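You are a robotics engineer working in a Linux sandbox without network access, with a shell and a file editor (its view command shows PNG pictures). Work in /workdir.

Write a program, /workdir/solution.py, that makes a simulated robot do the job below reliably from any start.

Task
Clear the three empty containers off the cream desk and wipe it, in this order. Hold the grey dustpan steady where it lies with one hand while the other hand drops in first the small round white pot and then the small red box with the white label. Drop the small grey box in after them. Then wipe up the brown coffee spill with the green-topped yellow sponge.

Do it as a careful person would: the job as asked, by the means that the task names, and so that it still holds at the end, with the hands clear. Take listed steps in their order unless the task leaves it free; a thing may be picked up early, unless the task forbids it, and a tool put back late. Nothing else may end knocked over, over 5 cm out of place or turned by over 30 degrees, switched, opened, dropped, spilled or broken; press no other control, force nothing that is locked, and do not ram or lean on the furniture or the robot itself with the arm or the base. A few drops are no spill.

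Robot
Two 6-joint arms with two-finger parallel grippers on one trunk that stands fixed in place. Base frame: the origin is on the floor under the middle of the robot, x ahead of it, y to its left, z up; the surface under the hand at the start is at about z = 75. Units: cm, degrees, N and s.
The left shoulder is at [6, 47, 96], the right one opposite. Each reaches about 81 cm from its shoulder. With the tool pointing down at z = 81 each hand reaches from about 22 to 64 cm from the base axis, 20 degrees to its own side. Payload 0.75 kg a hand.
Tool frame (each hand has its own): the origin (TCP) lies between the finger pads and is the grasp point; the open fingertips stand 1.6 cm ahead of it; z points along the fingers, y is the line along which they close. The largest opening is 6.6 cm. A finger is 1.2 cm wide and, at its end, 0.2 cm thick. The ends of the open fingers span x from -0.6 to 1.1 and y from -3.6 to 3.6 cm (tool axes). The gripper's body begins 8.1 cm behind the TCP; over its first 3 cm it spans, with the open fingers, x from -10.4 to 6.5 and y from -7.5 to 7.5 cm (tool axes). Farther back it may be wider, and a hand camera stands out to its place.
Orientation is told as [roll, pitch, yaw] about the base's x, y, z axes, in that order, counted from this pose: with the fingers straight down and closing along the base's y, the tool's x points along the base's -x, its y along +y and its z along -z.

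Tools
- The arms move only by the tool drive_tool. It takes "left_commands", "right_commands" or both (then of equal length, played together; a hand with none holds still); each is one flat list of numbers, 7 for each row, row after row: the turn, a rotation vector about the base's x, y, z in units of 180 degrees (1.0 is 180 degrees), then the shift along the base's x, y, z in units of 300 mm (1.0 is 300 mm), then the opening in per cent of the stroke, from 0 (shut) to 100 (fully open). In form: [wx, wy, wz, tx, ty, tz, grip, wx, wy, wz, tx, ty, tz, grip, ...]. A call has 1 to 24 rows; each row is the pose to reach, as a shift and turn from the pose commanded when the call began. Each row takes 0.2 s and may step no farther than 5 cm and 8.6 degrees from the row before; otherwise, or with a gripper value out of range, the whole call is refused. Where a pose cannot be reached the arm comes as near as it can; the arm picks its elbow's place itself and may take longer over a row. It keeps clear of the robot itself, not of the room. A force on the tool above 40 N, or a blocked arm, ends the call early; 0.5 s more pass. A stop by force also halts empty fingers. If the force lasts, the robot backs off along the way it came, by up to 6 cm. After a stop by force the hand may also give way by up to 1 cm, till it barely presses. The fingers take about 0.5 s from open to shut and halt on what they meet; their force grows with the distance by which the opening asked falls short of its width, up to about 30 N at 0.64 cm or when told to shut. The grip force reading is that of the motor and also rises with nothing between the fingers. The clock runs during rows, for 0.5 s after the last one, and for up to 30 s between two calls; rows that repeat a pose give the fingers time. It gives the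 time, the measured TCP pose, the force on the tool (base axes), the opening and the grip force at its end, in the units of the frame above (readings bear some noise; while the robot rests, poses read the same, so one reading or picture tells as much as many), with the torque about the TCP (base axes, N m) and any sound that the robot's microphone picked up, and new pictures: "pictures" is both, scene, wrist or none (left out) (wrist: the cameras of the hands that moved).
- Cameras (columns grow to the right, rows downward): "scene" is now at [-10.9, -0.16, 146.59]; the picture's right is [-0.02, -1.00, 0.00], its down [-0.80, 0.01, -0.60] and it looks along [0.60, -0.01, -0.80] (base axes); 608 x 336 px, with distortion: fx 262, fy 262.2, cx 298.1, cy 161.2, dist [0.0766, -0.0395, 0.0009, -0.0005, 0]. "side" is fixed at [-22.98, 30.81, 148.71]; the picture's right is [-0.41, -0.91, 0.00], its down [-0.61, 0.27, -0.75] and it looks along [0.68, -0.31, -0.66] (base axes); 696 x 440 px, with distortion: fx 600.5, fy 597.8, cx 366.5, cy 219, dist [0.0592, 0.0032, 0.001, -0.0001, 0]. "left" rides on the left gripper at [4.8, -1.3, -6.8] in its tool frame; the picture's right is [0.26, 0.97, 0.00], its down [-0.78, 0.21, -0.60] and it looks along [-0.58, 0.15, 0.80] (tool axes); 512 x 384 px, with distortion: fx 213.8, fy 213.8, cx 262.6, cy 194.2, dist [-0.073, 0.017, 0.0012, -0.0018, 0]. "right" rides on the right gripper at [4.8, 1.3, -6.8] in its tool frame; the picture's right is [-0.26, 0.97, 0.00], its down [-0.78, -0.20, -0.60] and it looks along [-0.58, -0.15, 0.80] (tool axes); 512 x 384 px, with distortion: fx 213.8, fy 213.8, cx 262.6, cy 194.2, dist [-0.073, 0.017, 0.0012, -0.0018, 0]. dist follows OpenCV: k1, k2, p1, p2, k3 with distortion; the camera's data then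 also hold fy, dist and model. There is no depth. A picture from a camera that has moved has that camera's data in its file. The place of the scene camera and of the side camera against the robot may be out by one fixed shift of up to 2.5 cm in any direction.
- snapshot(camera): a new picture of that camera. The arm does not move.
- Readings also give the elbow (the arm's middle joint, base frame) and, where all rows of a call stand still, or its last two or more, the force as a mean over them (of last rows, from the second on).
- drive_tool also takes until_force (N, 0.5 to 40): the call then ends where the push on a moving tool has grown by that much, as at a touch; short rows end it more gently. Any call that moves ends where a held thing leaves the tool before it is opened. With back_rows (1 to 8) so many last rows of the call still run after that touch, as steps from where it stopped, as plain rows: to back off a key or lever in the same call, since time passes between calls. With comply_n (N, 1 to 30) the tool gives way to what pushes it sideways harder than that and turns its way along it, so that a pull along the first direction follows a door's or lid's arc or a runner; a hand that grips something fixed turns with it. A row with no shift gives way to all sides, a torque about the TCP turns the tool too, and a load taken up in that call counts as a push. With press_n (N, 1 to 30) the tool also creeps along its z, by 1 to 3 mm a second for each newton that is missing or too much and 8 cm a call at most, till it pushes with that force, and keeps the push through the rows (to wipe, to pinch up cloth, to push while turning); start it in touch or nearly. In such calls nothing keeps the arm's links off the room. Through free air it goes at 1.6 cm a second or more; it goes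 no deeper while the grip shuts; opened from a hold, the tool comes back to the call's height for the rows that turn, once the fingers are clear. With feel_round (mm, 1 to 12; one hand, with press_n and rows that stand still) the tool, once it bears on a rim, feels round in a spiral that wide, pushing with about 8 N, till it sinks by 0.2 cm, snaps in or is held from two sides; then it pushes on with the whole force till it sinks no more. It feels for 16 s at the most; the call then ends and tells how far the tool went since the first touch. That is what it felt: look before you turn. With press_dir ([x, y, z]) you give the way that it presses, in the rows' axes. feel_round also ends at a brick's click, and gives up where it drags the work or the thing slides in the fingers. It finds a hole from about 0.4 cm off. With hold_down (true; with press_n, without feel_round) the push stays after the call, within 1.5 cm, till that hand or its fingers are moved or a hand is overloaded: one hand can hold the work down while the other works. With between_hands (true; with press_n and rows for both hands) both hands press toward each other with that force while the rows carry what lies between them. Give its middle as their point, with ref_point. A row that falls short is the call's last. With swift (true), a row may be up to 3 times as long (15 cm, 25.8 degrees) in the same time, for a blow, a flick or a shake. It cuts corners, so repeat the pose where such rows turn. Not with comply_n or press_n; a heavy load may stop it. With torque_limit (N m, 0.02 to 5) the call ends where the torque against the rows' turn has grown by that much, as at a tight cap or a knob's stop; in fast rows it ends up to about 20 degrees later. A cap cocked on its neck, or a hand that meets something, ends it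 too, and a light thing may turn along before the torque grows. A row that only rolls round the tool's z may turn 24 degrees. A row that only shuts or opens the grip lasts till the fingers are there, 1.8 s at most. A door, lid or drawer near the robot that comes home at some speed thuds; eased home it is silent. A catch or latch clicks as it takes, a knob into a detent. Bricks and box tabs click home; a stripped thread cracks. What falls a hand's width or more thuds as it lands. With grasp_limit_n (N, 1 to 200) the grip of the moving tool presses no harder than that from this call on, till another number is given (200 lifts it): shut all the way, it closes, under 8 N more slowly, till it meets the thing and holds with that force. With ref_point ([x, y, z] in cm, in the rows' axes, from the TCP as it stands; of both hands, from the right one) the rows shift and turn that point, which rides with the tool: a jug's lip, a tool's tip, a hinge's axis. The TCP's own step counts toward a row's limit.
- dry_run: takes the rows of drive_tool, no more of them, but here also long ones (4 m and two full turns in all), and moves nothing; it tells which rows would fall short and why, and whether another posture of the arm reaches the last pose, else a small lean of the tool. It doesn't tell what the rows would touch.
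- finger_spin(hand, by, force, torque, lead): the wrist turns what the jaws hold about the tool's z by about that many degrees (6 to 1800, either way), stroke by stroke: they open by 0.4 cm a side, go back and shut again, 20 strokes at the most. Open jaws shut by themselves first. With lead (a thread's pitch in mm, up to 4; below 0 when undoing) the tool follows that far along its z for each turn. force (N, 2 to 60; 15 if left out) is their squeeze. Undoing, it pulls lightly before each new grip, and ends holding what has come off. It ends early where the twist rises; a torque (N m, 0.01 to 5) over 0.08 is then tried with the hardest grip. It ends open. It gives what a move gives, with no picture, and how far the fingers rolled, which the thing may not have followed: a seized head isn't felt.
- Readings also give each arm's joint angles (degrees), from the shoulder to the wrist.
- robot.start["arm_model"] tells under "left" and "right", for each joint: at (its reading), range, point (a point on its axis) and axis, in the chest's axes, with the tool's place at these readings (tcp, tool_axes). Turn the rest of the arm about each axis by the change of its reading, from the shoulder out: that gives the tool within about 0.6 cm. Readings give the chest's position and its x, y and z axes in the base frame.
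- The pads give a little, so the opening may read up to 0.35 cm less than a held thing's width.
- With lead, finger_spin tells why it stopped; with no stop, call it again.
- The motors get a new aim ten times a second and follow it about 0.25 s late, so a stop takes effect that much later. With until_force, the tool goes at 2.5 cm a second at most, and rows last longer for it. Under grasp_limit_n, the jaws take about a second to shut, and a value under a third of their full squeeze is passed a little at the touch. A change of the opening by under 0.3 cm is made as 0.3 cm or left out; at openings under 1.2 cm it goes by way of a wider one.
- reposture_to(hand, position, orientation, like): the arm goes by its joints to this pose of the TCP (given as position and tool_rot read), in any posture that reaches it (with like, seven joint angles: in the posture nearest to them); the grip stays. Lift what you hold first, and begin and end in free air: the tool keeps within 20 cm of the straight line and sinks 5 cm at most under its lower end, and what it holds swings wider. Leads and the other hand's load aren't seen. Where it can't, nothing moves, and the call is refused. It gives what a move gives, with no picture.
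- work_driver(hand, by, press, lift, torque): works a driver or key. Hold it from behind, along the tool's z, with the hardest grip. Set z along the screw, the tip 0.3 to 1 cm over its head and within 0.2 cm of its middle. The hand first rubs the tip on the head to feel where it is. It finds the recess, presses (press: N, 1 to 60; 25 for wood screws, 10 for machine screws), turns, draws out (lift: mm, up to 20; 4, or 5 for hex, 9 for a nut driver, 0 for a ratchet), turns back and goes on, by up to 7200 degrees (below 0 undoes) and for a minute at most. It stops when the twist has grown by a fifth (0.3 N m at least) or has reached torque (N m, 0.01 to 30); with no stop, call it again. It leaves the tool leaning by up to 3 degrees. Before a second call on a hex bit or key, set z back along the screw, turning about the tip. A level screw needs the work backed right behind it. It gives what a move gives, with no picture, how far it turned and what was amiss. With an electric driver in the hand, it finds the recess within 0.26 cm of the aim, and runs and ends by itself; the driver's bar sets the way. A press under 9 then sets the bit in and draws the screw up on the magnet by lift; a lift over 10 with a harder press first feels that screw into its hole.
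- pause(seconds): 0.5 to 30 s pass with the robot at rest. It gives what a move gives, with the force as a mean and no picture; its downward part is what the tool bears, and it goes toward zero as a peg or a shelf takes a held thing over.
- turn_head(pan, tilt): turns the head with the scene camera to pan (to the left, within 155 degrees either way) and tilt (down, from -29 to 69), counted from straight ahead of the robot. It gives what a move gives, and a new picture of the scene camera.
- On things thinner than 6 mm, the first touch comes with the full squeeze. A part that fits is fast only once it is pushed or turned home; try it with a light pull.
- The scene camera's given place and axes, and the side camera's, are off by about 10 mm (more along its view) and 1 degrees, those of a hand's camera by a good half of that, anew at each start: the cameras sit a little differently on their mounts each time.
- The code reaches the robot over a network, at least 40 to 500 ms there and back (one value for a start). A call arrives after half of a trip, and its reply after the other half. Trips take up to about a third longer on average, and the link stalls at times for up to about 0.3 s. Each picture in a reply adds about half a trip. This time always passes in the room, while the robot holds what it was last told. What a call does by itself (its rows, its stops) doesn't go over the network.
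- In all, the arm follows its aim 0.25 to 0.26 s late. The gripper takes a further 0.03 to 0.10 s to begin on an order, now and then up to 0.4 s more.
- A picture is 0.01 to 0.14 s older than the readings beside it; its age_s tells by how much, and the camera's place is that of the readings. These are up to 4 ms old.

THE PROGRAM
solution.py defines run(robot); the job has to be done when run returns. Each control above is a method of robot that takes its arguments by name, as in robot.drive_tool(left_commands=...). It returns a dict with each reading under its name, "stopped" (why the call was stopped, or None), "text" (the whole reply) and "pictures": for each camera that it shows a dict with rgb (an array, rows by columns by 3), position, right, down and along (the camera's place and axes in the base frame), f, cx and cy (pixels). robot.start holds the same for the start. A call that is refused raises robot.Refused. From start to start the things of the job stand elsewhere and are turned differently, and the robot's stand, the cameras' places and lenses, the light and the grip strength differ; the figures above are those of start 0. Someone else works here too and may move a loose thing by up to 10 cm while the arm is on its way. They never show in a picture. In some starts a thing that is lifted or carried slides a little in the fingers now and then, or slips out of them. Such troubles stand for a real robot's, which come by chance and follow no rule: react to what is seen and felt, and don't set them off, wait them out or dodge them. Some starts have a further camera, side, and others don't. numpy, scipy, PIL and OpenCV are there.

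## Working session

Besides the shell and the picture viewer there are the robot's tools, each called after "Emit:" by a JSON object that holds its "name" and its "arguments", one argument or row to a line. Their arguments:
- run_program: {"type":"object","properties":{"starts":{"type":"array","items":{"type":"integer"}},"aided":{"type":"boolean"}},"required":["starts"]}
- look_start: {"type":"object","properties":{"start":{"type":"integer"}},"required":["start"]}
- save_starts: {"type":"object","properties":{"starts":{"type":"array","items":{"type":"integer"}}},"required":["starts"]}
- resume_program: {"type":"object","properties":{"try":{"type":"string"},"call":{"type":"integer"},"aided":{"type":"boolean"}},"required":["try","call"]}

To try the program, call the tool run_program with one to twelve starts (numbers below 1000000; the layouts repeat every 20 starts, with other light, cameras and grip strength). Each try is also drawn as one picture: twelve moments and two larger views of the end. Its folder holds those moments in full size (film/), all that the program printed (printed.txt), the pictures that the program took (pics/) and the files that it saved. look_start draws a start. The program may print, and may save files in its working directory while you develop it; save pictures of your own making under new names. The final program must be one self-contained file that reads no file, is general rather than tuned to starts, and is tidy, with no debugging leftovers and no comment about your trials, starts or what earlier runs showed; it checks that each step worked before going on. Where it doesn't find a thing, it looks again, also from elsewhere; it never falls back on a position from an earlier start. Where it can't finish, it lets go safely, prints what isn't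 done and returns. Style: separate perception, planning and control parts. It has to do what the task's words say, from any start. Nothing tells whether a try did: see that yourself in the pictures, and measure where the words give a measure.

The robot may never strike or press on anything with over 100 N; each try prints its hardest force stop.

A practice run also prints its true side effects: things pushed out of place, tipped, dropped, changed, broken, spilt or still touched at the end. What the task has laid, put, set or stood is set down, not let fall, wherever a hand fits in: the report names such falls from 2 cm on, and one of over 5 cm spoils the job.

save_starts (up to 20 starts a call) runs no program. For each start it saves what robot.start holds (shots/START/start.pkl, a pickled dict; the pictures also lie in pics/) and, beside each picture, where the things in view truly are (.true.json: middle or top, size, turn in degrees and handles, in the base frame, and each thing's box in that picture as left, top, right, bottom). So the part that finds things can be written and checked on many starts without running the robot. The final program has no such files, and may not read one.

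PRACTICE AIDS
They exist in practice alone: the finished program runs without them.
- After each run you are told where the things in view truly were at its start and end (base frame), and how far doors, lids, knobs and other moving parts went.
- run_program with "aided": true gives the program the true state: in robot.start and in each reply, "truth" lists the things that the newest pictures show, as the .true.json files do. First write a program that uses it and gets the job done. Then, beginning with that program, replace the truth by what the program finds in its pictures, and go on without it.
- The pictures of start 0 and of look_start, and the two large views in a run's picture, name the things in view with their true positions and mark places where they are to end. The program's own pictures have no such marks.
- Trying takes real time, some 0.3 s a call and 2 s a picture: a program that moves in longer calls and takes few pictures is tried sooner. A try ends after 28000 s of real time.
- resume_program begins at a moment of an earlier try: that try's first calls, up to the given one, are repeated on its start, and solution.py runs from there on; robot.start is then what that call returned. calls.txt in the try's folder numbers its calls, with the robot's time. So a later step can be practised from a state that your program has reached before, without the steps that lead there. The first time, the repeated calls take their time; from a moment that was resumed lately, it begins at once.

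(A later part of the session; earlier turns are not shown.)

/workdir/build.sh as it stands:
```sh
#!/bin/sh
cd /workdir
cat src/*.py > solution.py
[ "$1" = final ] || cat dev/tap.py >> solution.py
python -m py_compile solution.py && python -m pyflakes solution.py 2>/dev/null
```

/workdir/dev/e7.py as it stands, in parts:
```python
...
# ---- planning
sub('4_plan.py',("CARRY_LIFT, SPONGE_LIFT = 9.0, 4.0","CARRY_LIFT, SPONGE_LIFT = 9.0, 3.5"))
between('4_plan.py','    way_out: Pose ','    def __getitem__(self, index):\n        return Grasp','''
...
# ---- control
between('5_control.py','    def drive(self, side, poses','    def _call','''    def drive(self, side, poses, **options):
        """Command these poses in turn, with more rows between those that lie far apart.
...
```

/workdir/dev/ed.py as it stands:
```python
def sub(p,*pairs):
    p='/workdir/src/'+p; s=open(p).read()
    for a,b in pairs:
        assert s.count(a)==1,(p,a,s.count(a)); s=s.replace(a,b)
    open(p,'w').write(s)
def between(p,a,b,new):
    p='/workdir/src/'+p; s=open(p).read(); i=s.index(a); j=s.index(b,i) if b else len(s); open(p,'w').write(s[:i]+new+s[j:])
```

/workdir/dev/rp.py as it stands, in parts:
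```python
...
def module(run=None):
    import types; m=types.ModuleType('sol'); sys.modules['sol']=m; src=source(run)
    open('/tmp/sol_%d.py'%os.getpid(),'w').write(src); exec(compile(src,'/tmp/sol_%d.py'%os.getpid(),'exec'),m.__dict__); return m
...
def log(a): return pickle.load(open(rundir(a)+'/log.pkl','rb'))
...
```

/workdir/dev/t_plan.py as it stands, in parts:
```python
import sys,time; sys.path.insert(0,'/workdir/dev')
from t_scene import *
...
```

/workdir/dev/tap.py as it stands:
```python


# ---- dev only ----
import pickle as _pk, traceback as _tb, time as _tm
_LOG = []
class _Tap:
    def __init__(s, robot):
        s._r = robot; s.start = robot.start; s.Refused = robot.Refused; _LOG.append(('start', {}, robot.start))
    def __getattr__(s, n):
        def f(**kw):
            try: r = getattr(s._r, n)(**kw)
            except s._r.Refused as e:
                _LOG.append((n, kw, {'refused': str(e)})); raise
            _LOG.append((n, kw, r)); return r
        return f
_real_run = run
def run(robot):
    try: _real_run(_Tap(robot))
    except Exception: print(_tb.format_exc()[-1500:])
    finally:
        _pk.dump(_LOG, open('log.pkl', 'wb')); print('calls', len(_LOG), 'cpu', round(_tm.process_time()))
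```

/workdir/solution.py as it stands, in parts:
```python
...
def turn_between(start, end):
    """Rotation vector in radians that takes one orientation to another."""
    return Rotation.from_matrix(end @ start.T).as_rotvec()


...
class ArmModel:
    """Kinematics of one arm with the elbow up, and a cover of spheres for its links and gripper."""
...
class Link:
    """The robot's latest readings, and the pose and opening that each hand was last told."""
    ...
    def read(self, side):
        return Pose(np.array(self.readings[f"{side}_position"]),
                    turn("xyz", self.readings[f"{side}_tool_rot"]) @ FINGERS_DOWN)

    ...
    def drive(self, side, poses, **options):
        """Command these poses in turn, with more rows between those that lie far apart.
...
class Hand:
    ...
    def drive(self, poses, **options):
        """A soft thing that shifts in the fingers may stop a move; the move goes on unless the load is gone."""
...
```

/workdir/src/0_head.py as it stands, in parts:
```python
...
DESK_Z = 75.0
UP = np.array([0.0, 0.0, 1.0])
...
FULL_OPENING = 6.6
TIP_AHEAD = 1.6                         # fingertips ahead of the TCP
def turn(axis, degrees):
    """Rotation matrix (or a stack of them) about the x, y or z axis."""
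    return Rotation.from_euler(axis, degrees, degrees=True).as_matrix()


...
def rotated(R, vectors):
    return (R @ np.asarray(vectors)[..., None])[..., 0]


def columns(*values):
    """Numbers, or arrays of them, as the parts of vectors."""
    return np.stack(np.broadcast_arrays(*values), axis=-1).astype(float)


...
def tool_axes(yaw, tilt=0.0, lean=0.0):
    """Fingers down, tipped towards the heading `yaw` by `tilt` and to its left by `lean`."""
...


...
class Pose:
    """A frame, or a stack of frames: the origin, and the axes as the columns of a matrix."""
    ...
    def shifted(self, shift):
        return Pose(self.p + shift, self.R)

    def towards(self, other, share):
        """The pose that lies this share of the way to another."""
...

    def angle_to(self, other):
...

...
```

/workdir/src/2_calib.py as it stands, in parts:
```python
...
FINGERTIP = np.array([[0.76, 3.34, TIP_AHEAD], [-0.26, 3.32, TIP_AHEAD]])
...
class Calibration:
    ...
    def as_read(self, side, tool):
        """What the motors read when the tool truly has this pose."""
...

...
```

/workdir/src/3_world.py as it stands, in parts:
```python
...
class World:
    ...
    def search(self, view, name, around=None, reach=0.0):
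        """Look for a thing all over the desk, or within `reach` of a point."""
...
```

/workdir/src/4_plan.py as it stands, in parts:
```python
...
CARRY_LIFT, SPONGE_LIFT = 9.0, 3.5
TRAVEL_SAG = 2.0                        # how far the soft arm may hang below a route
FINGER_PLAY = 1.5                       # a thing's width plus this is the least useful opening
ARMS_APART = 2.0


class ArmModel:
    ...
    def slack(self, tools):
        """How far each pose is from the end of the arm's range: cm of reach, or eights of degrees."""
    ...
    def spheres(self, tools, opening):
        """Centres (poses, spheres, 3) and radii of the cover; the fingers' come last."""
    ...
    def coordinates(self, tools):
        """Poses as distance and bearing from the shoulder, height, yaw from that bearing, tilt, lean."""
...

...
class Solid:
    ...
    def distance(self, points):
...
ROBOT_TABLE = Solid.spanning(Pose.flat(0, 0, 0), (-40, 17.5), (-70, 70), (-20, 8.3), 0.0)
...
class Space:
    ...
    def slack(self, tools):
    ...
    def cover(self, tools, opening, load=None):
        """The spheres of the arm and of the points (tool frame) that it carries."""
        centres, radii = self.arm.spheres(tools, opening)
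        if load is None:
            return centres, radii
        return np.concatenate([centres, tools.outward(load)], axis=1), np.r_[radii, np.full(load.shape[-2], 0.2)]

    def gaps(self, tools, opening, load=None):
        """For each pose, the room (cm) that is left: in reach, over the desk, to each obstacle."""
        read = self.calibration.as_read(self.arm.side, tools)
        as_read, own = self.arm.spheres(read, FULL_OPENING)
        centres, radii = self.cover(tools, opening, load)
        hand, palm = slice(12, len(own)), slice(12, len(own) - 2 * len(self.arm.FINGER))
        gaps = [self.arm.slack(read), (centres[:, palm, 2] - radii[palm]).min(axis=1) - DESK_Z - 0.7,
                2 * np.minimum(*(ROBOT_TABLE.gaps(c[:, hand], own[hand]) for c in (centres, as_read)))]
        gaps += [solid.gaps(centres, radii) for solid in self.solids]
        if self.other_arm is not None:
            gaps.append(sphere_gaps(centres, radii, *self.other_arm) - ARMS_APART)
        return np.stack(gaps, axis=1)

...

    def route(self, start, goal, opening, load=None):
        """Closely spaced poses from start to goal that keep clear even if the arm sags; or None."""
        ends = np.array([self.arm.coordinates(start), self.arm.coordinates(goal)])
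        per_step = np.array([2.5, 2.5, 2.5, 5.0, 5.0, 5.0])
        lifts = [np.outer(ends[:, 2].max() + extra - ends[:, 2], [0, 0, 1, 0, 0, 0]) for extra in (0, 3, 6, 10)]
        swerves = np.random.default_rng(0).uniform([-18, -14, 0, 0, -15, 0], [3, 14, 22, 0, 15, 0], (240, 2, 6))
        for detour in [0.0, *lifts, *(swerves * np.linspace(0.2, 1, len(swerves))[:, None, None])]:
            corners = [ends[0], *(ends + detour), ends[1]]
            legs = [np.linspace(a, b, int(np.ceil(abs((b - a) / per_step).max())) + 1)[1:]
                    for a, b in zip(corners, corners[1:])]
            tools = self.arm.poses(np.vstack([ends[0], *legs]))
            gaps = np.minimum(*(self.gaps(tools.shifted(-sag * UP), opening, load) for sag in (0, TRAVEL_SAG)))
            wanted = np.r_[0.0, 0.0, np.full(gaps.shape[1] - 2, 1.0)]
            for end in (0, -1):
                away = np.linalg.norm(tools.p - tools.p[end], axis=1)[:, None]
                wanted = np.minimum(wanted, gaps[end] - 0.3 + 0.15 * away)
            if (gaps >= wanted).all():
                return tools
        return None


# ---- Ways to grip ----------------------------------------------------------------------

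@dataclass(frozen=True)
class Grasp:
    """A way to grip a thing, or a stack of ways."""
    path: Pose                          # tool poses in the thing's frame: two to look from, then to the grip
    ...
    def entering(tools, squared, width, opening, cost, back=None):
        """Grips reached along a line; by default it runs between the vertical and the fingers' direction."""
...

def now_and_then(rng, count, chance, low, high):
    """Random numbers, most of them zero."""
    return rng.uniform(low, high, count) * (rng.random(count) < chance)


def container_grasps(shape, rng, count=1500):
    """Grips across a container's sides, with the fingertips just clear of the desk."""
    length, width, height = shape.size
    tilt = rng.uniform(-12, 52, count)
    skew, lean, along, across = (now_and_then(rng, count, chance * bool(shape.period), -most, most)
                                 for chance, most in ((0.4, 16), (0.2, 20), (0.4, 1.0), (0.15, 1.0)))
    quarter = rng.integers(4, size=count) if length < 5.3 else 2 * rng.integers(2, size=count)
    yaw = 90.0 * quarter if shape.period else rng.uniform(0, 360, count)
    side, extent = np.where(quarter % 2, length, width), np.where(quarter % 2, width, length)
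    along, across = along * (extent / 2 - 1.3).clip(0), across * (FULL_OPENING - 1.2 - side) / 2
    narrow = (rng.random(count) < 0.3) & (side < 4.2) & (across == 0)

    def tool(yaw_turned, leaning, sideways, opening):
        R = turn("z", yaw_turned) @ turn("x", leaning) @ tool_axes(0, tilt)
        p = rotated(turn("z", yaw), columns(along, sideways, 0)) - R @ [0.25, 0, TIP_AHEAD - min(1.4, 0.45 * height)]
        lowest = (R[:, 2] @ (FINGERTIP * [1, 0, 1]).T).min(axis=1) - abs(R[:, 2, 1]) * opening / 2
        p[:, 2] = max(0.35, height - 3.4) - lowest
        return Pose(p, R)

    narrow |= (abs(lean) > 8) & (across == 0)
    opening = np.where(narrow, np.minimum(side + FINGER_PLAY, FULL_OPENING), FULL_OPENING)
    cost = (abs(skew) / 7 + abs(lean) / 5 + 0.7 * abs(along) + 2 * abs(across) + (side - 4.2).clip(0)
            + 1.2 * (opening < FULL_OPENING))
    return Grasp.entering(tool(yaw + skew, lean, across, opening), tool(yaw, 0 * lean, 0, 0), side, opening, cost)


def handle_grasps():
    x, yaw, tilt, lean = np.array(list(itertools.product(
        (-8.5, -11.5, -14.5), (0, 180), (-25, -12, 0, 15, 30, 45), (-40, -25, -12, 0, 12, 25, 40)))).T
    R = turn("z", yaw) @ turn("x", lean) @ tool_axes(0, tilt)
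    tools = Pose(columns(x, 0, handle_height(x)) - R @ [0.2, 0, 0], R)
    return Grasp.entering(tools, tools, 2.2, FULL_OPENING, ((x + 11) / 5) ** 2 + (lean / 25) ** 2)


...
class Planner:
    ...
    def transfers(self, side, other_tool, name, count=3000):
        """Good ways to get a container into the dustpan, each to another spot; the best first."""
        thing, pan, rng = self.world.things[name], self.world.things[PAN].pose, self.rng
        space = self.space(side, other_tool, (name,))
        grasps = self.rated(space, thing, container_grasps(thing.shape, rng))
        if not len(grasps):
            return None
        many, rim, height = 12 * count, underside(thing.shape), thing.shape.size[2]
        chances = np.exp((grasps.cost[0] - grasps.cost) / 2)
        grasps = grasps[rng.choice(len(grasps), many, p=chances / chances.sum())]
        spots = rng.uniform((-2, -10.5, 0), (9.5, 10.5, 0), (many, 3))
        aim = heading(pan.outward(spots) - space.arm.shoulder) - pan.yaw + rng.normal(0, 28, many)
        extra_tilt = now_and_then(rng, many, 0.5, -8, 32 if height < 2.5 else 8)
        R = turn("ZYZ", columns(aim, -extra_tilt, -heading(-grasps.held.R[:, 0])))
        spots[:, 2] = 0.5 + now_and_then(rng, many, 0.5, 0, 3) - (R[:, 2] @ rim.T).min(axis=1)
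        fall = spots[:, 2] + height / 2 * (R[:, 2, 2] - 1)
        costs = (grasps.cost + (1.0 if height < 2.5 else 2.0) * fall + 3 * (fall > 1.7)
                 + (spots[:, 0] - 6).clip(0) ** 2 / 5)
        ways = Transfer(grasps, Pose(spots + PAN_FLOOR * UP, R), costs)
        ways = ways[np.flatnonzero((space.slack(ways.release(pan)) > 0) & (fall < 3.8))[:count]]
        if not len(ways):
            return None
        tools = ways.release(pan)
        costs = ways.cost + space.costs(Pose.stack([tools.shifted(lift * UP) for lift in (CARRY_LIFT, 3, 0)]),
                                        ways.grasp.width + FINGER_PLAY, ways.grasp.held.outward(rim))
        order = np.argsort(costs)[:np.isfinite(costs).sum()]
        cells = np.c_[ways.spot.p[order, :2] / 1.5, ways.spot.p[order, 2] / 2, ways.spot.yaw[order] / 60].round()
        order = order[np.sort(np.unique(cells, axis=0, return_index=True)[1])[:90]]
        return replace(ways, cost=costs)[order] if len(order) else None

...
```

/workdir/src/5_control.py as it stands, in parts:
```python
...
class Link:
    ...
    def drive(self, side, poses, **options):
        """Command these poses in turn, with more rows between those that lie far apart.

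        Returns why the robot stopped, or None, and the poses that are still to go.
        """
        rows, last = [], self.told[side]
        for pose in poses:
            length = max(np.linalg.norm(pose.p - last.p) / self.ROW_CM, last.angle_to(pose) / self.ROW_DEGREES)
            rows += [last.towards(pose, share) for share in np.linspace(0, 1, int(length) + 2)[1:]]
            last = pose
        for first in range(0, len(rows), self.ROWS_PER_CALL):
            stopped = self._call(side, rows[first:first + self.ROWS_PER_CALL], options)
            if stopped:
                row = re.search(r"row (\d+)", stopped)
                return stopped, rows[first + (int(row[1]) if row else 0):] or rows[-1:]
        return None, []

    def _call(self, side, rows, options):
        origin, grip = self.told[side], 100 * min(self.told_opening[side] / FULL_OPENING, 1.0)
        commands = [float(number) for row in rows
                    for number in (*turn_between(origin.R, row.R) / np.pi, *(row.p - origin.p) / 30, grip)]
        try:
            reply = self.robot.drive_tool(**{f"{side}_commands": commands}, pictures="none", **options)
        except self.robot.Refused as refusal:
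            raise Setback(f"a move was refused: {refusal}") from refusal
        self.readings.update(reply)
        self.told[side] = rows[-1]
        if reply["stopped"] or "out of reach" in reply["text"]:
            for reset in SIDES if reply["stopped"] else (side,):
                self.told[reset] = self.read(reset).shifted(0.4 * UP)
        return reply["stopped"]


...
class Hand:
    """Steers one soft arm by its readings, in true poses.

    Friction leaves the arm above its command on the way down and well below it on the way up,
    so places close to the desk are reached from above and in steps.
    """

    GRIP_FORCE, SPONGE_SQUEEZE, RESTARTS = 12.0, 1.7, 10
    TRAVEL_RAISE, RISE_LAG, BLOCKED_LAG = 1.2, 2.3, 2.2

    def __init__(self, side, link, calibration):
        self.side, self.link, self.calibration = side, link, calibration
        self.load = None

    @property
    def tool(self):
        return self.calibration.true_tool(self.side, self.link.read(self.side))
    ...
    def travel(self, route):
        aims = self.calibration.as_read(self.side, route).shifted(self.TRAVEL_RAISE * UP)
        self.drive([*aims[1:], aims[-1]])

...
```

```bash
cd /workdir && export OMP_NUM_THREADS=1 OPENBLAS_NUM_THREADS=1; cat > /tmp/e2.py <<'EOF'
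import sys; sys.path.insert(0,'/workdir/dev')
from ed import *
sub('4_plan.py',
('''TRAVEL_SAG = 2.0                        # how far the soft arm may hang below a route
''','''TRAVEL_RAISE, TRAVEL_SAG = 1.2, 2.0     # how far the soft arm is aimed above a route, and may hang below it
'''),
('''ARMS_APART = 2.0
''','''ARMS_APART = 2.0
FINGER_RESERVE = 0.75                   # the robot refuses to bring its fingers nearer to its own table
'''),
('''        hand, palm = slice(12, len(own)), slice(12, len(own) - 2 * len(self.arm.FINGER))
        gaps = [self.arm.slack(read), (centres[:, palm, 2] - radii[palm]).min(axis=1) - DESK_Z - 0.7,
                2 * np.minimum(*(ROBOT_TABLE.gaps(c[:, hand], own[hand]) for c in (centres, as_read)))]
''','''        hand, palm = slice(12, len(own)), slice(12, len(own) - 2 * len(self.arm.FINGER))
        own[palm.stop:] += FINGER_RESERVE
        table = np.minimum(ROBOT_TABLE.gaps(centres[:, hand], radii[hand]), ROBOT_TABLE.gaps(as_read[:, hand], own[hand]))
        gaps = [self.arm.slack(read), (centres[:, palm, 2] - radii[palm]).min(axis=1) - DESK_Z - 0.7, 2 * table]
'''),
('''        centres, radii = self.arm.spheres(tools, opening)
        if load is None:''','''        centres, radii = self.arm.spheres(tools, opening)
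        if load is None:'''))
between('4_plan.py','''    def route(self, start, goal, opening, load=None):''','''

# ---- Ways to grip''','''    def route(self, start, goal, opening, load=None):
        """Closely spaced poses from start to goal that keep clear even if the arm sags; or None.

        Gaps that are narrow at an end should widen away from it; failing that, they mustn't close.
        """
        ends = np.array([self.arm.coordinates(start), self.arm.coordinates(goal)])
        per_step = np.array([2.5, 2.5, 2.5, 5.0, 5.0, 5.0])
        lifts = [np.outer(ends[:, 2].max() + extra - ends[:, 2], [0, 0, 1, 0, 0, 0]) for extra in (0, 3, 6, 10)]
        swerves = np.random.default_rng(0).uniform([-18, -14, 0, 0, -15, 0], [3, 14, 22, 0, 15, 0], (240, 2, 6))
        narrow = None
        for detour in [0.0, *lifts, *(swerves * np.linspace(0.2, 1, len(swerves))[:, None, None])]:
            corners = [ends[0], *(ends + detour), ends[1]]
            legs = [np.linspace(a, b, int(np.ceil(abs((b - a) / per_step).max())) + 1)[1:]
                    for a, b in zip(corners, corners[1:])]
            tools = self.arm.poses(np.vstack([ends[0], *legs]))
            gaps = np.minimum(*(self.gaps(tools.shifted(z * UP), opening, load) for z in (TRAVEL_RAISE, -TRAVEL_SAG)))
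            wanted = np.r_[0.0, 0.0, np.full(gaps.shape[1] - 2, 1.0)]
            if narrow is None and (gaps >= np.minimum(wanted, gaps[[0, -1]].min(axis=0) - 0.4).clip(-0.4)).all():
                narrow = tools
            for end in (0, -1):
                away = np.linalg.norm(tools.p - tools.p[end], axis=1)[:, None]
                wanted = np.minimum(wanted, gaps[end] - 0.3 + 0.15 * away)
            if (gaps >= wanted).all():
                return tools
        return narrow
''')
between('4_plan.py','''def container_grasps(''','''def handle_grasps''','''def container_grasps(shape, rng, count=3000):
    """Grips across a container's sides, with the fingertips just clear of the desk. Half are for tight places."""
    length, width, height = shape.size
    tilt, tight = rng.uniform(-12, 52, count), np.arange(count) % 2
    skew, lean, along, across = (now_and_then(rng, count, np.maximum(chance, 0.8 * tight) * bool(shape.period), most)
                                 for chance, most in ((0.4, 16), (0.2, 20), (0.4, 1.0), (0.15, 1.0)))
    quarter = rng.integers(4, size=count) if length < 5.3 else 2 * rng.integers(2, size=count)
    yaw = 90.0 * quarter if shape.period else rng.uniform(0, 360, count)
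    side, extent = np.where(quarter % 2, length, width), np.where(quarter % 2, width, length)
    narrow = (rng.random(count) < 0.3) & (side < 4.2) | (abs(lean) > 13)
    opening = np.where(narrow, np.minimum(side + FINGER_PLAY, FULL_OPENING), FULL_OPENING)
    along, across = along * (extent / 2 - 1.3).clip(0), across * (opening - 1.0 - side) / 2

    def tool(yaw_turned, leaning, sideways, spread):
        R = turn("z", yaw_turned) @ turn("x", leaning) @ tool_axes(0, tilt)
        p = rotated(turn("z", yaw), columns(along, sideways, 0)) - R @ [0.25, 0, TIP_AHEAD - min(1.4, 0.45 * height)]
        lowest = (R[:, 2] @ (FINGERTIP * [1, 0, 1]).T).min(axis=1) - abs(R[:, 2, 1]) * spread / 2
        p[:, 2] = max(0.35, height - 4.0) - lowest
        return Pose(p, R)

    cost = (abs(skew) / 7 + abs(lean) / 5 + 0.7 * abs(along) + 2 * abs(across) + (side - 4.2).clip(0)
            + 1.2 * (opening < FULL_OPENING))
    return Grasp.entering(tool(yaw + skew, lean, across, opening), tool(yaw, 0 * lean, 0, 0), side, opening, cost)


''')
sub('4_plan.py',
('''def now_and_then(rng, count, chance, low, high):
    """Random numbers, most of them zero."""
    return rng.uniform(low, high, count) * (rng.random(count) < chance)''','''def now_and_then(rng, count, chance, high, low=None):
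    """Random numbers, by default on both sides of zero; all but a share of them are zero."""
    return rng.uniform(-high if low is None else low, high, count) * (rng.random(count) < chance)'''),
('now_and_then(rng, many, 0.5, -8, 32 if height < 2.5 else 8)','now_and_then(rng, many, 0.5, 32 if height < 2.5 else 8, -8)'),
('now_and_then(rng, many, 0.5, 0, 3)','now_and_then(rng, many, 0.5, 3, 0)'))
between('5_control.py','''        rows, last = [], self.told[side]
''','''    def _call(''','''        while poses:
            rows, last = [], self.told[side]
            for pose in poses:
                length = max(np.linalg.norm(pose.p - last.p) / self.ROW_CM, last.angle_to(pose) / self.ROW_DEGREES)
                rows += [last.towards(pose, share) for share in np.linspace(0, 1, int(length) + 2)[1:]]
                last = pose
            stopped = self._call(side, rows[:self.ROWS_PER_CALL], options)
            if stopped:
                row = re.search(r"row (\\d+)", stopped)
                return stopped, rows[int(row[1]) if row else 0:] or rows[-1:]
            poses = rows[self.ROWS_PER_CALL:]
        return None, []

''')
sub('5_control.py',
('''    TRAVEL_RAISE, RISE_LAG, BLOCKED_LAG = 1.2, 2.3, 2.2''','''    RISE_LAG, BLOCKED_LAG = 2.3, 2.2'''),
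('self.TRAVEL_RAISE','TRAVEL_RAISE'))
EOF
python /tmp/e2.py && ./build.sh && time python dev/t_plan.py 2>&1 | cut -c1-200
```

```text
(no output)
```

```bash
cd /workdir && export OMP_NUM_THREADS=1 OPENBLAS_NUM_THREADS=1; echo true >> build.sh; time python dev/t_plan.py 2>&1 | cut -c1-200
```

```text
0 hold right [ 36 -36  15   0] x-14 c0.8 total 15  r12
   whi l c0.4+3.2 [54 -7  7  0] op6.6 -> [ 60 -15   9   0] [8.8 8.3 0.9] 15 10 t5
   red l c1.1+3.0 [ 40 -54  27   0] op6.6 -> [ 63 -48  27   0] [3.  4.3 1. ] 10 11 t2
   gre l c1.1+3.6 [59 34 11  0] op6.6 -> [68 15 32  0] [ 7.7 -0.6  1.5] 18 14 t1 | spo left c1.3 [ 44 -14   0   0] 15 n54 6 z3.5
1 hold right [25  4  0  0] x-14 c0.6 total 24  r11
   whi l c1.3+2.6 [64  2 18  0] op6.6 -> [61  8 18  0] [8.  8.6 0.8] 19 13 t4
   red l c0.5+5.7 [ 45 -46  10   0] op6.6 -> [68 -8 29  0] [9.5 0.5 1.9] 12 10 t2
   gre l c3.8+3.0 [68 -7 29  0] op6.6 -> [67 -5 29  0] [3.1 4.  1.8] 14 16 t1 | spo left c0.4 [ 53 -40   0   0] 18 n54 10 z3.5
3 hold right [ 59 -47   0  12] x-12 c1.0 total 9  r16
   whi l c0.1+1.5 [ 60 -20  13   0] op6.6 -> [52 11 13  0] [ 6.5 -7.1  0.8] 18 13 t5
   red l c0.2+1.4 [ 38 -33   5   0] op6.6 -> [ 58 -33   5   0] [ 7.6 -0.   0.8] 10 9 t2
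   gre l c2.4+1.7 [64 35 26  0] op6.6 -> [ 64 -22  26   0] [5.8 7.1 0.8] 18 23 t1 | spo left c0.1 [52  2  0  0] 16 n53 8 z3.5
4 hold right [ 39 -78  15  12] x-11 c2.2 total 26  r17
   whi l c0.3+2.7 [ 57 -17  22   0] op6.6 -> [ 64 -23  18   0] [4.2 8.7 0.9] 16 7 t8
   red l c1.2+6.9 [50 55 25  0] op6.6 -> [69 -1 36  0] [7.8 3.5 1.5] 17 13 t2
   gre r c7.6+3.4 [ 71 -31  39   9] op6.6 -> [43 34 34  0] [ 8.2 -7.2  1. ] 20 14 t2 | spo left c2.5 [ 47 -81   0   0] 31 n52 17 z3.5
5 hold right [ 51 -44   0  12] x-12 c2.1 total 19  r13
   whi l c0.2+1.6 [ 50 -20  12   0] op6.6 -> [ 60 -24  12   0] [ 6.5 -8.3  0.8] 14 9 t4
   red l c7.7+2.4 [ 43  -3  21 -21] op5.0 -> [68  9 30  0] [ 5.6 -0.3  1.3] 9 11 t2
   gre r c3.5+3.8 [68 27 36  0] op6.6 -> [34 38 28  0] [7.3 6.8 1.1] 19 15 t2 | spo left c0.2 [ 54 -25   0   0] 17 n52 9 z3.5
6 hold left [66 55 45  0] x-8 c5.6 total 31  r20
   whi r c1.3+2.7 [ 67 -23  33   0] op6.6 -> [53 63 26  0] [4.4 5.3 1. ] 21 19 t7
   red r c0.6+0.5 [ 59 -39   8   0] op6.6 -> [ 45 -13   8   0] [ 4.  -4.   0.8] 29 17 t2
   gre l c9.2+13.7 [ 70  50  44 -11] op6.6 -> [70 -6 45  0] [ 9.3 10.   3.8] 21 13 t1 | spo left c0.7 [49 44  0  0] 12 n52 10 z3.5
7 hold right [ 40 -66  15  12] x-11 c1.8 total 29  r15
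   whi l c1.1+7.4 [56 28 35  0] op6.6 -> [ 71 -13  38   0] [9.2 8.3 0.9] 15 10 t9
   red l c2.1+7.2 [ 52 -60  17   3] op6.6 -> [ 68 -19  36   0] [2.4 6.1 2. ] 11 10 t3
   gre r c5.6+3.2 [ 70  40  36 -13] op6.6 -> [51 32 36  0] [ 8.5 -1.3  0.8] 20 9 t2 | spo left c1.7 [ 48 -10   0   0] 23 n52 11 z3.5
8 hold left [ 63 -26  30   0] x-14 c1.2 total 37 LATE r18
   whi r c0.7+2.3 [ 64 -22  25   0] op6.6 -> [47 38 25  0] [0.7 6.6 0.8] 18 13 t5 hold left [ 65 -25  30   0] x-11 c0.8 total 35 LATE r19
   red r c0.1+1.4 [ 54 -25   4   0] op6.6 -> [ 33 -40   4   0] [ 7.6 -5.3  0.8] 15 19 t3
   gre r c5.5+2.1 [ 69 -48  31  13] op6.6 -> [39 50 25  0] [ 2.1 -1.   1.1] 15 21 t1 | spo left c1.8 [50 28  0  0] 24 n54 8 z3.5
9 hold right [ 56 -21   0  12] x-12 c0.6 total 17  r15
   whi l c0.0+1.3 [49  4 10  0] op6.6 -> [61  5 10  0] [ 6.7 -7.6  0.8] 13 8 t7
   red l c3.1+4.8 [ 43 -92  14   0] op6.6 -> [65 20 35  0] [ 3.2 -2.8  2. ] 21 24 t2
   gre l c1.9+6.5 [64  3 26  0] op6.6 -> [72 14 46  0] [7.5 4.7 1.5] 13 16 t1 | spo left c0.3 [ 50 -32   0   0] 16 n52 8 z3.5
10 hold left [ 69  76  11 -41] x-14 c7.4 total 21  r20
   whi r c2.9+3.4 [71  1 43  0] op6.6 -> [50 42 43  0] [5.4 8.5 0.8] 20 10 t6
   red r c0.8+0.8 [ 58 -55   7   0] op6.6 -> [38 -7  7  0] [ 3.  -5.9  0.8] 27 19 t3
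   gre r c1.0+2.0 [ 65 -21  24   0] op6.6 -> [44 31 19  0] [3.7 2.2 1.5] 12 12 t2 | spo left c0.2 [56 24  0  0] 18 n52 8 z3.5
11 hold right [ 61 -44  15  12] x-15 c1.6 total 17  r21
   whi l c0.1+1.6 [56  1 18  0] op6.6 -> [ 62 -12  18   0] [ 6.7 -7.3  0.8] 16 7 t4
   red l c2.3+3.1 [ 49 -80  28   0] op6.6 -> [68 -8 29  0] [7.9 1.4 0.9] 15 16 t2
   gre l c1.0+4.9 [61 36 25  0] op6.6 -> [67 -1 25  0] [ 2.5 -4.1  0.8] 18 15 t1 | spo left c0.5 [50 44  0  0] 12 n53 10 z3.5
12 hold right [ 59 -36  15  12] x-15 c1.9 total 20  r16
   whi l c1.0+2.9 [ 66 -19  33   0] op6.6 -> [67 11 33  0] [ 1.1 -4.6  0.8] 19 8 t4
   red l c0.6+1.8 [ 55 -46  18   0] op6.6 -> [63  1 18  0] [ 8.2 -5.8  0.8] 13 11 t2
   gre l c6.0+4.5 [68 42 41  0] op6.6 -> [72  3 44  0] [8.  4.2 0.9] 14 17 t1 | spo left c1.2 [54 67  0  0] 15 n54 15 z3.5
13 hold right [ 40  90 -12   0] x-12 c3.2 total 43  r19
   whi l c4.0+8.6 [60 22 40  0] op6.6 -> [ 70 -31  43   0] [6.9 9.3 0.9] 17 12 t7
   red l c1.6+7.8 [ 48 -76  10   0] op6.6 -> [68  0 25  0] [2.7 6.4 1.7] 11 19 t2
   gre l c3.1+9.6 [63 57 38  0] op6.6 -> [68  5 38  0] [2.6 5.5 3.4] 13 12 t1 | spo left c0.1 [47 -2  0  0] 12 n52 8 z3.5
14 hold left [ 73 -89  -9  41] x-12 c12.1 total 28  r22
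   whi r c1.3+2.2 [68 -2 33  0] op6.6 -> [45 35 25  0] [ 6.5 -4.9  1. ] 19 11 t5
   red r c0.4+0.6 [57 39  2  0] op6.6 -> [ 46 -12   2   0] [4.7 3.5 0.8] 12 12 t2
   gre l c5.9+7.9 [ 64 -13  22   9] op6.6 -> [ 68 -16  40   0] [5.2 7.7 2. ] 19 14 t1 | spo left c0.7 [50  7  0  0] 11 n52 7 z3.5
15 hold right [ 59 -53   0  12] x-15 c1.6 total 13  r16
   whi l c0.3+2.4 [ 61 -21  17   0] op6.6 -> [65 27 24  0] [ 1.9 -5.6  1. ] 18 11 t4
   red l c0.5+1.3 [43 40 18  0] op6.6 -> [63  9 18  0] [ 7.4 -1.7  0.8] 11 9 t2
   gre l c4.2+3.1 [67 -6 28  5] op6.6 -> [ 68 -18  28   0] [7.2 6.8 0.8] 16 18 t1 | spo left c1.2 [57 60  0  0] 18 n54 13 z3.5
16 hold right [ 40 -54  15  12] x-14 c2.3 total 21  r12
   whi l c0.3+4.2 [56 19 21  0] op6.6 -> [ 66 -16  21   0] [8.3 8.  0.8] 16 9 t4
   red l c0.1+4.7 [ 40 -15   6   0] op6.6 -> [64  6 19  0] [2.7 5.8 1.6] 12 11 t1
   gre l c2.9+5.6 [66  1 38  0] op6.6 -> [71 -5 38  0] [ 4.3 -1.7  2. ] 12 13 t1 | spo left c0.2 [47 25  0  0] 13 n54 7 z3.5
17 hold right [ 58 -12   0  12] x-12 c0.6 total 22  r16
   whi l c0.9+3.1 [ 56 -34  30   0] op6.6 -> [65  5 30  0] [ 8.4 -8.3  0.8] 15 11 t3
   red l c0.0+6.8 [47  2 14  0] op6.6 -> [66 25 32  0] [ 1.4 -6.1  1.9] 9 9 t1
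   gre l c3.3+6.3 [69 18 39  0] op6.6 -> [70 -4 40  0] [ 8.1 -3.4  1.9] 12 14 t1 | spo left c2.3 [52 85  0  0] 20 n54 18 z3.5
18 hold right [ 42 -65  15  12] x-14 c2.0 total 13  r16
   whi l c0.3+1.7 [56  7 23  0] op6.6 -> [ 62 -35  24   0] [3.3 2.4 0.8] 16 10 t4
   red l c0.2+3.3 [45 31 11  0] op6.6 -> [ 61 -25  11   0] [7.9 6.3 0.8] 15 13 t2
   gre l c1.7+3.9 [ 63 -38  27   0] op6.6 -> [ 67 -14  27   0] [ 6.4 -2.   1.9] 11 13 t1 | spo left c1.4 [45 71  0  0] 20 n54 16 z3.5
19 hold right [ 35 -63  15   0] x-11 c1.0 total 30  r14
   whi l c2.2+8.2 [ 58 -44  45   0] op6.6 -> [ 73 -11  45   0] [9.  8.9 0.8] 16 8 t7
   red l c3.2+10.0 [48 80  6  0] op6.6 -> [ 70 -16  36   0] [2.2 7.2 2.5] 20 21 t2
   gre r c3.5+2.4 [70  4 37  0] op6.6 -> [46 36 35  0] [ 7.7 -0.6  0.9] 20 11 t2 | spo left c0.2 [54 13  0  0] 20 n52 8 z3.5
real	1m31.201s
user	2m46.504s
sys	0m3.894s
```

```bash
cd /workdir && cat dev/mkres.py; cat > /tmp/x3.py <<'EOF'


def run(robot):
    link = Link(robot); side = "left"; arm = ArmModel(side, robot.start) if "arm_model" in robot.start else None
    def blocked(goal, grip):
        origin = link.told[side]; rows = [origin.shifted(3*UP), goal.shifted(6*UP), goal]
        cmd = [float(n) for row in rows for n in (*turn_between(origin.R, row.R) / np.pi, *(row.p - origin.p) / 30, grip)]
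        t = robot.dry_run(left_commands=cmd)["text"]
        return t
    link.drive(side, [link.told[side].shifted(3*UP)])
    first = True
    for opening in (6.6, 4.5):
        link.told_opening[side] = opening; link.drive(side, [link.told[side]] * 3)
        for yaw, tilt, lean in ((-77, 10, 0), (-77, 10, -10), (-77, 30, -10), (-62, 10, -10), (-92, 10, -10), (-77, 10, -20)):
            lo, hi = 20.0, 26.4
            for _ in range(6):
                x = (lo + hi) / 2
                t = blocked(Pose(np.array([x, 8.0, 77.0]), tool_axes(yaw, tilt, lean)), 100 * opening / 6.6)
                if first: print(t[:400]); first = False
                if "body" in t: lo = x
                else: hi = x
            print(opening, yaw, tilt, lean, round(hi, 2))
EOF
cat src/*.py /tmp/x3.py > solution.py; python -m py_compile solution.py
```

```text
"""python dev/mkres.py RUN CALL EXPERIMENT.py : solution.py that takes up RUN's state after CALL and runs experiment(job)"""
import sys,base64; sys.path.insert(0,'/workdir/dev')
from rp import *
a,n,exp=sys.argv[1],int(sys.argv[2]),sys.argv[3]
cache=f'/tmp/state_{a}_{n}.pkl'
if not os.path.exists(cache):
    S=module(rundir(a)); fake=Fake(log(a)[:n+1]); jobs=[]; oi=S.Job.__init__
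    def init(s,r): oi(s,r); jobs.append(s)
    S.Job.__init__=init
    try: S.run(fake)
    except End as e: print('END',e)
    j=jobs[0]; w=j.world; P=lambda p:(p.p,p.R)
    st=dict(start={k:v for k,v in j.link.robot.start.items() if k not in('pictures','truth')},readings={k:v for k,v in j.link.readings.items() if k not in('pictures','truth')},
      errors=j.calibration.errors,mounts={k:P(v) for k,v in j.calibration.mounts.items()},told={k:P(v) for k,v in j.link.told.items()},opening=j.link.told_opening,
      things={k:(S.SHAPES[k].index(t.shape),P(t.pose)) for k,t in w.things.items()},world={k:getattr(w,k) for k in('unseen','tumbled','cleared','corner','spill','stain')},
      loads={k:(h.load.name,P(h.load.grasp.held),float(h.load.grasp.width),P(h.load.origin)) for k,h in j.hands.items() if h.load})
    pickle.dump(st,open(cache,'wb'))
blob=base64.b64encode(open(cache,'rb').read()).decode()
code=f'''

import pickle as _p, base64 as _b
def restore(robot):
    st=_p.loads(_b.b64decode("{blob}"))
    robot.start=st['start']; j=Job(robot); j.link.readings.update(st['readings']); j.calibration.errors=st['errors']
    j.calibration.mounts={{k:Pose(*v) for k,v in st['mounts'].items()}}; j.link.told={{k:Pose(*v) for k,v in st['told'].items()}}; j.link.told_opening=st['opening']
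    j.world.things={{k:Sighting(k,SHAPES[k][i],Pose(*p),None) for k,(i,p) in st['things'].items()}}; vars(j.world).update(st['world'])
    for k,(n,h,w,o) in st['loads'].items():
        g=handle_grasps()[0]; j.hands[k].load=Load(n,replace(g,held=Pose(*h),width=w),Pose(*o))
    return j
def run(robot):
    experiment(restore(robot))
'''
open('/workdir/solution.py','w').write(source()+code+open(exp).read()+open('/workdir/dev/tap.py').read())
import py_compile; py_compile.compile('/workdir/solution.py')
```

Emit:
{"name": "resume_program", "arguments": {
  "try": "015_start25",
  "call": 69
}}

```text
start 25: the program ran to its end; ended at 166 s after 75 calls; force stops 0; side effects: dustpan is still touched; sponge was laid on the spill, not wiped over it; picture: runs/017_start25/film.png
truly, at the start (base frame, cm): dustpan middle [37.3, -16.6, 78.2], turned 169.0 degrees; tablet pot middle [41.1, 11.1, 77.5], turned -72.0 degrees; spare parts box middle [22.9, 8.1, 75.9], turned 103.0 degrees; washer box middle [52.4, 3.4, 76.0], turned -106.0 degrees; sponge middle [50.8, 12.9, 76.6]; alcohol spray bottle trigger middle [34.7, 30.5, 94.5], turned to -0.0 degrees (shut 0.0, open 20.0); alcohol spray bottle middle [35.2, 33.5, 87.0], turned 80.0 degrees; short stack detector power switch middle [30.0, 44.0, 91.8], turned to -7.0 degrees (shut -7.0, open 7.0); short stack pump power switch middle [30.0, 44.0, 78.2], turned to -7.0 degrees (shut -7.0, open 7.0); short stack pump test key middle [30.3, 48.0, 80.0], slid to -0.0 (shut 0.0, open 0.3); short stack pump run key middle [30.3, 48.0, 77.8], slid to -0.0 (shut 0.0, open 0.3); printer power switch middle [61.1, -0.5, 119.8], turned to 7.0 degrees (shut -7.0, open 7.0); printer paper tray middle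 [70.3, 11.5, 117.4], slid to 0.0 (shut 0.0, open 17.0); paper pack middle [73.3, 11.5, 117.4], turned -90.0 degrees; yellow duster middle [76.7, 30.9, 116.8], its own corners [[78.9, 34.1, 116.1], [70.4, 29.1, 116.1], [83.2, 25.6, 117.4], [82.6, 37.1, 116.1]], 52% lying open; spare parts box middle [70.0, -9.5, 118.5], turned -90.0 degrees
truly, at the end (base frame, cm): dustpan middle [37.2, -16.4, 78.2], turned 168.0 degrees; tablet pot middle [32.3, -9.2, 77.9], turned -111.0 degrees; spare parts box middle [22.9, 8.1, 75.9], turned 103.0 degrees; washer box middle [52.4, 3.4, 76.0], turned -106.0 degrees; sponge middle [50.8, 12.9, 76.6]; computer mouse middle [66.0, -28.5, 76.9], turned -80.0 degrees; alcohol spray bottle trigger middle [34.7, 30.5, 94.5], turned to -0.0 degrees (shut 0.0, open 20.0); alcohol spray bottle middle [35.2, 33.5, 87.0], turned 80.0 degrees; keyboard cable middle [79.6, -15.7, 75.8]; computer power key middle [45.9, -49.5, 85.0], slid to -0.0 (shut 0.0, open 0.3); keyboard middle [71.0, 3.0, 76.3], turned -90.0 degrees; computer middle [66.1, -45.5, 92.6], turned -90.0 degrees; computer cord middle [82.7, -29.6, 78.5]; short stack pump power switch middle [30.0, 44.0, 78.2], turned to -7.0 degrees (shut -7.0, open 7.0); short stack detector power switch middle [30.0, 44.0, 91.8], turned to -7.0 degrees (shut -7.0, open 7.0); computer plug middle [88.7, -28.0, 90.0], turned -90.0 degrees
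truly, parts that move: alcohol spray bottle trigger turns from 0 (shut) to 20 (open) degrees: -0 at the start, -0 to -0 on the way, -0 at the end; short stack detector power switch turns from -7 (shut) to 7 (open) degrees: -7 at the start, -7 to -7 on the way, -7 at the end; short stack pump power switch turns from -7 (shut) to 7 (open) degrees: -7 at the start, -7 to -7 on the way, -7 at the end; short stack pump test key slides from 0 (shut) to 3 (open) mm: -0 at the start, -0 to -0 on the way, -0 at the end; short stack pump run key slides from 0 (shut) to 3 (open) mm: -0 at the start, -0 to -0 on the way, -0 at the end; printer power switch turns from -7 (shut) to 7 (open) degrees: 7 at the start, 7 to 7 on the way, 7 at the end; printer paper tray slides from 0 (shut) to 170 (open) mm: 0 at the start, 0 to 0 on the way, 0 at the end; computer power key slides from 0 (shut) to 3 (open) mm: -0 at the start, -0 to -0 on the way, -0 at the end
left hand would fall short: row 3 (row 3: the arm would meet the robot's body; short by 4.3 cm and 0.0 degrees; no clear posture reaches the last pose from here; it does with the tool turned by [-3.0, 14.0, -3.0] degrees about the base axes)
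6.6 -77 10 0 24.4
6.6 -77 10 -10 23.5
6.6 -77 30 -10 23.9
6.6 -62 10 -10 23.9
6.6 -92 10 -10 22.8
6.6 -77 10 -20 22.5
4.5 -77 10 0 23.4
4.5 -77 10 -10 22.5
4.5 -77 30 -10 23.9
4.5 -62 10 -10 23.0
4.5 -92 10 -10 21.8
4.5 -77 10 -20 21.5
```

```bash
cd /workdir && export OMP_NUM_THREADS=1 OPENBLAS_NUM_THREADS=1; ./build.sh; python - <<'EOF'
import sys; sys.path.insert(0,'dev')
from rp import *
S=module(); arm=S.ArmModel('left',log('15.25')[0][2])
for l in open('runs/017_start25/printed.txt'):
    try: op,yaw,tilt,lean,x=map(float,l.split())
    except: continue
    t=S.Pose(np.array([[x,8,77.]]),S.tool_axes(yaw,tilt,lean)[None]); c,r=arm.spheres(t,op); g=(S.ROBOT_TABLE.distance(c[0])-r)
    print(l.strip(),'finger',g[-12:].min().round(2),g[-12:].argmin(),'palm',g[12:-12].min().round(2),g[12:-12].argmin())
EOF
```

```text
6.6 -77 10 0 24.4 finger 0.36 11 palm 0.97 10
6.6 -77 10 -10 23.5 finger 0.6 10 palm 1.97 10
6.6 -77 30 -10 23.9 finger 0.47 11 palm 0.1 10
6.6 -62 10 -10 23.9 finger 1.1 11 palm 1.91 19
6.6 -92 10 -10 22.8 finger 0.03 10 palm 2.05 10
6.6 -77 10 -20 22.5 finger 0.46 10 palm 2.77 10
4.5 -77 10 0 23.4 finger 0.39 11 palm 0.9 10
4.5 -77 10 -10 22.5 finger 0.61 10 palm 1.74 10
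4.5 -77 30 -10 23.9 finger 1.5 11 palm 0.1 10
4.5 -62 10 -10 23.0 finger 1.09 11 palm 1.01 19
4.5 -92 10 -10 21.8 finger 0.06 10 palm 1.77 10
4.5 -77 10 -20 21.5 finger 0.43 10 palm 2.24 19
```

```bash
cd /workdir && python - <<'EOF'
s=open('/tmp/x3.py').read()
i=s.index('    for opening in (6.6, 4.5):')
s=s[:i]+'''    rng = np.random.default_rng(1); opening = 5.0
    link.told_opening[side] = opening; link.drive(side, [link.told[side]] * 3)
    for k in range(44):
        yaw, tilt, lean, z = -90 + rng.uniform(-50, 50), rng.uniform(-5, 30), rng.uniform(-18, 3), rng.choice([77.0, 77.0, 79.0, 81.0])
        lo, hi = 20.0, 26.4
        for _ in range(6):
            x = (lo + hi) / 2
            t = blocked(Pose(np.array([x, 8.0, z]), tool_axes(yaw, tilt, lean)), 100 * opening / 6.6)
            if "body" in t: lo = x
            else: hi = x
        print(opening, round(yaw, 1), round(tilt, 1), round(lean, 1), z, round(hi, 2), file=open("lim.txt", "a"))
'''
open('/tmp/x3.py','w').write(s)
EOF
cat src/*.py /tmp/x3.py > solution.py; python -m py_compile solution.py
```

```text
(no output)
```

Emit:
{"name": "resume_program", "arguments": {
  "try": "015_start25",
  "call": 69
}}

```text
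start 25: the program ran to its end; ended at 249 s after 266 calls; force stops 0; side effects: dustpan is still touched; sponge was laid on the spill, not wiped over it; picture: runs/018_start25/film.png
truly, at the start (base frame, cm): dustpan middle [37.3, -16.6, 78.2], turned 169.0 degrees; tablet pot middle [41.1, 11.1, 77.5], turned -72.0 degrees; spare parts box middle [22.9, 8.1, 75.9], turned 103.0 degrees; washer box middle [52.4, 3.4, 76.0], turned -106.0 degrees; sponge middle [50.8, 12.9, 76.6]; alcohol spray bottle trigger middle [34.7, 30.5, 94.5], turned to -0.0 degrees (shut 0.0, open 20.0); alcohol spray bottle middle [35.2, 33.5, 87.0], turned 80.0 degrees; short stack detector power switch middle [30.0, 44.0, 91.8], turned to -7.0 degrees (shut -7.0, open 7.0); short stack pump power switch middle [30.0, 44.0, 78.2], turned to -7.0 degrees (shut -7.0, open 7.0); short stack pump test key middle [30.3, 48.0, 80.0], slid to -0.0 (shut 0.0, open 0.3); short stack pump run key middle [30.3, 48.0, 77.8], slid to -0.0 (shut 0.0, open 0.3); printer power switch middle [61.1, -0.5, 119.8], turned to 7.0 degrees (shut -7.0, open 7.0); printer paper tray middle [70.3, 11.5, 117.4], slid to 0.0 (shut 0.0, open 17.0); paper pack middle [73.3, 11.5, 117.4], turned -90.0 degrees; yellow duster middle [76.7, 30.9, 116.8], its own corners [[78.9, 34.1, 116.1], [70.4, 29.1, 116.1], [83.2, 25.6, 117.4], [82.6, 37.1, 116.1]], 52% lying open; spare parts box middle [70.0, -9.5, 118.5], turned -90.0 degrees
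truly, at the end (base frame, cm): dustpan middle [37.2, -16.4, 78.2], turned 168.0 degrees; tablet pot middle [32.3, -9.1, 77.9], turned -111.0 degrees; spare parts box middle [22.9, 8.1, 75.9], turned 103.0 degrees; washer box middle [52.4, 3.4, 76.0], turned -106.0 degrees; sponge middle [50.8, 12.9, 76.6]; computer mouse middle [66.0, -28.5, 76.9], turned -80.0 degrees; alcohol spray bottle trigger middle [34.7, 30.5, 94.5], turned to -0.0 degrees (shut 0.0, open 20.0); alcohol spray bottle middle [35.2, 33.5, 87.0], turned 80.0 degrees; keyboard cable middle [79.6, -15.7, 75.8]; computer power key middle [45.9, -49.5, 85.0], slid to -0.0 (shut 0.0, open 0.3); keyboard middle [71.0, 3.0, 76.3], turned -90.0 degrees; computer middle [66.1, -45.5, 92.6], turned -90.0 degrees; computer cord middle [82.7, -29.6, 78.5]; short stack pump power switch middle [30.0, 44.0, 78.2], turned to -7.0 degrees (shut -7.0, open 7.0); short stack detector power switch middle [30.0, 44.0, 91.8], turned to -7.0 degrees (shut -7.0, open 7.0); computer plug middle [88.7, -28.0, 90.0], turned -90.0 degrees
truly, parts that move: alcohol spray bottle trigger turns from 0 (shut) to 20 (open) degrees: -0 at the start, -0 to -0 on the way, -0 at the end; short stack detector power switch turns from -7 (shut) to 7 (open) degrees: -7 at the start, -7 to -7 on the way, -7 at the end; short stack pump power switch turns from -7 (shut) to 7 (open) degrees: -7 at the start, -7 to -7 on the way, -7 at the end; short stack pump test key slides from 0 (shut) to 3 (open) mm: -0 at the start, -0 to -0 on the way, -0 at the end; short stack pump run key slides from 0 (shut) to 3 (open) mm: -0 at the start, -0 to -0 on the way, -0 at the end; printer power switch turns from -7 (shut) to 7 (open) degrees: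 7 at the start, 7 to 7 on the way, 7 at the end; printer paper tray slides from 0 (shut) to 170 (open) mm: 0 at the start, 0 to 0 on the way, 0 at the end; computer power key slides from 0 (shut) to 3 (open) mm: -0 at the start, -0 to -0 on the way, -0 at the end
```

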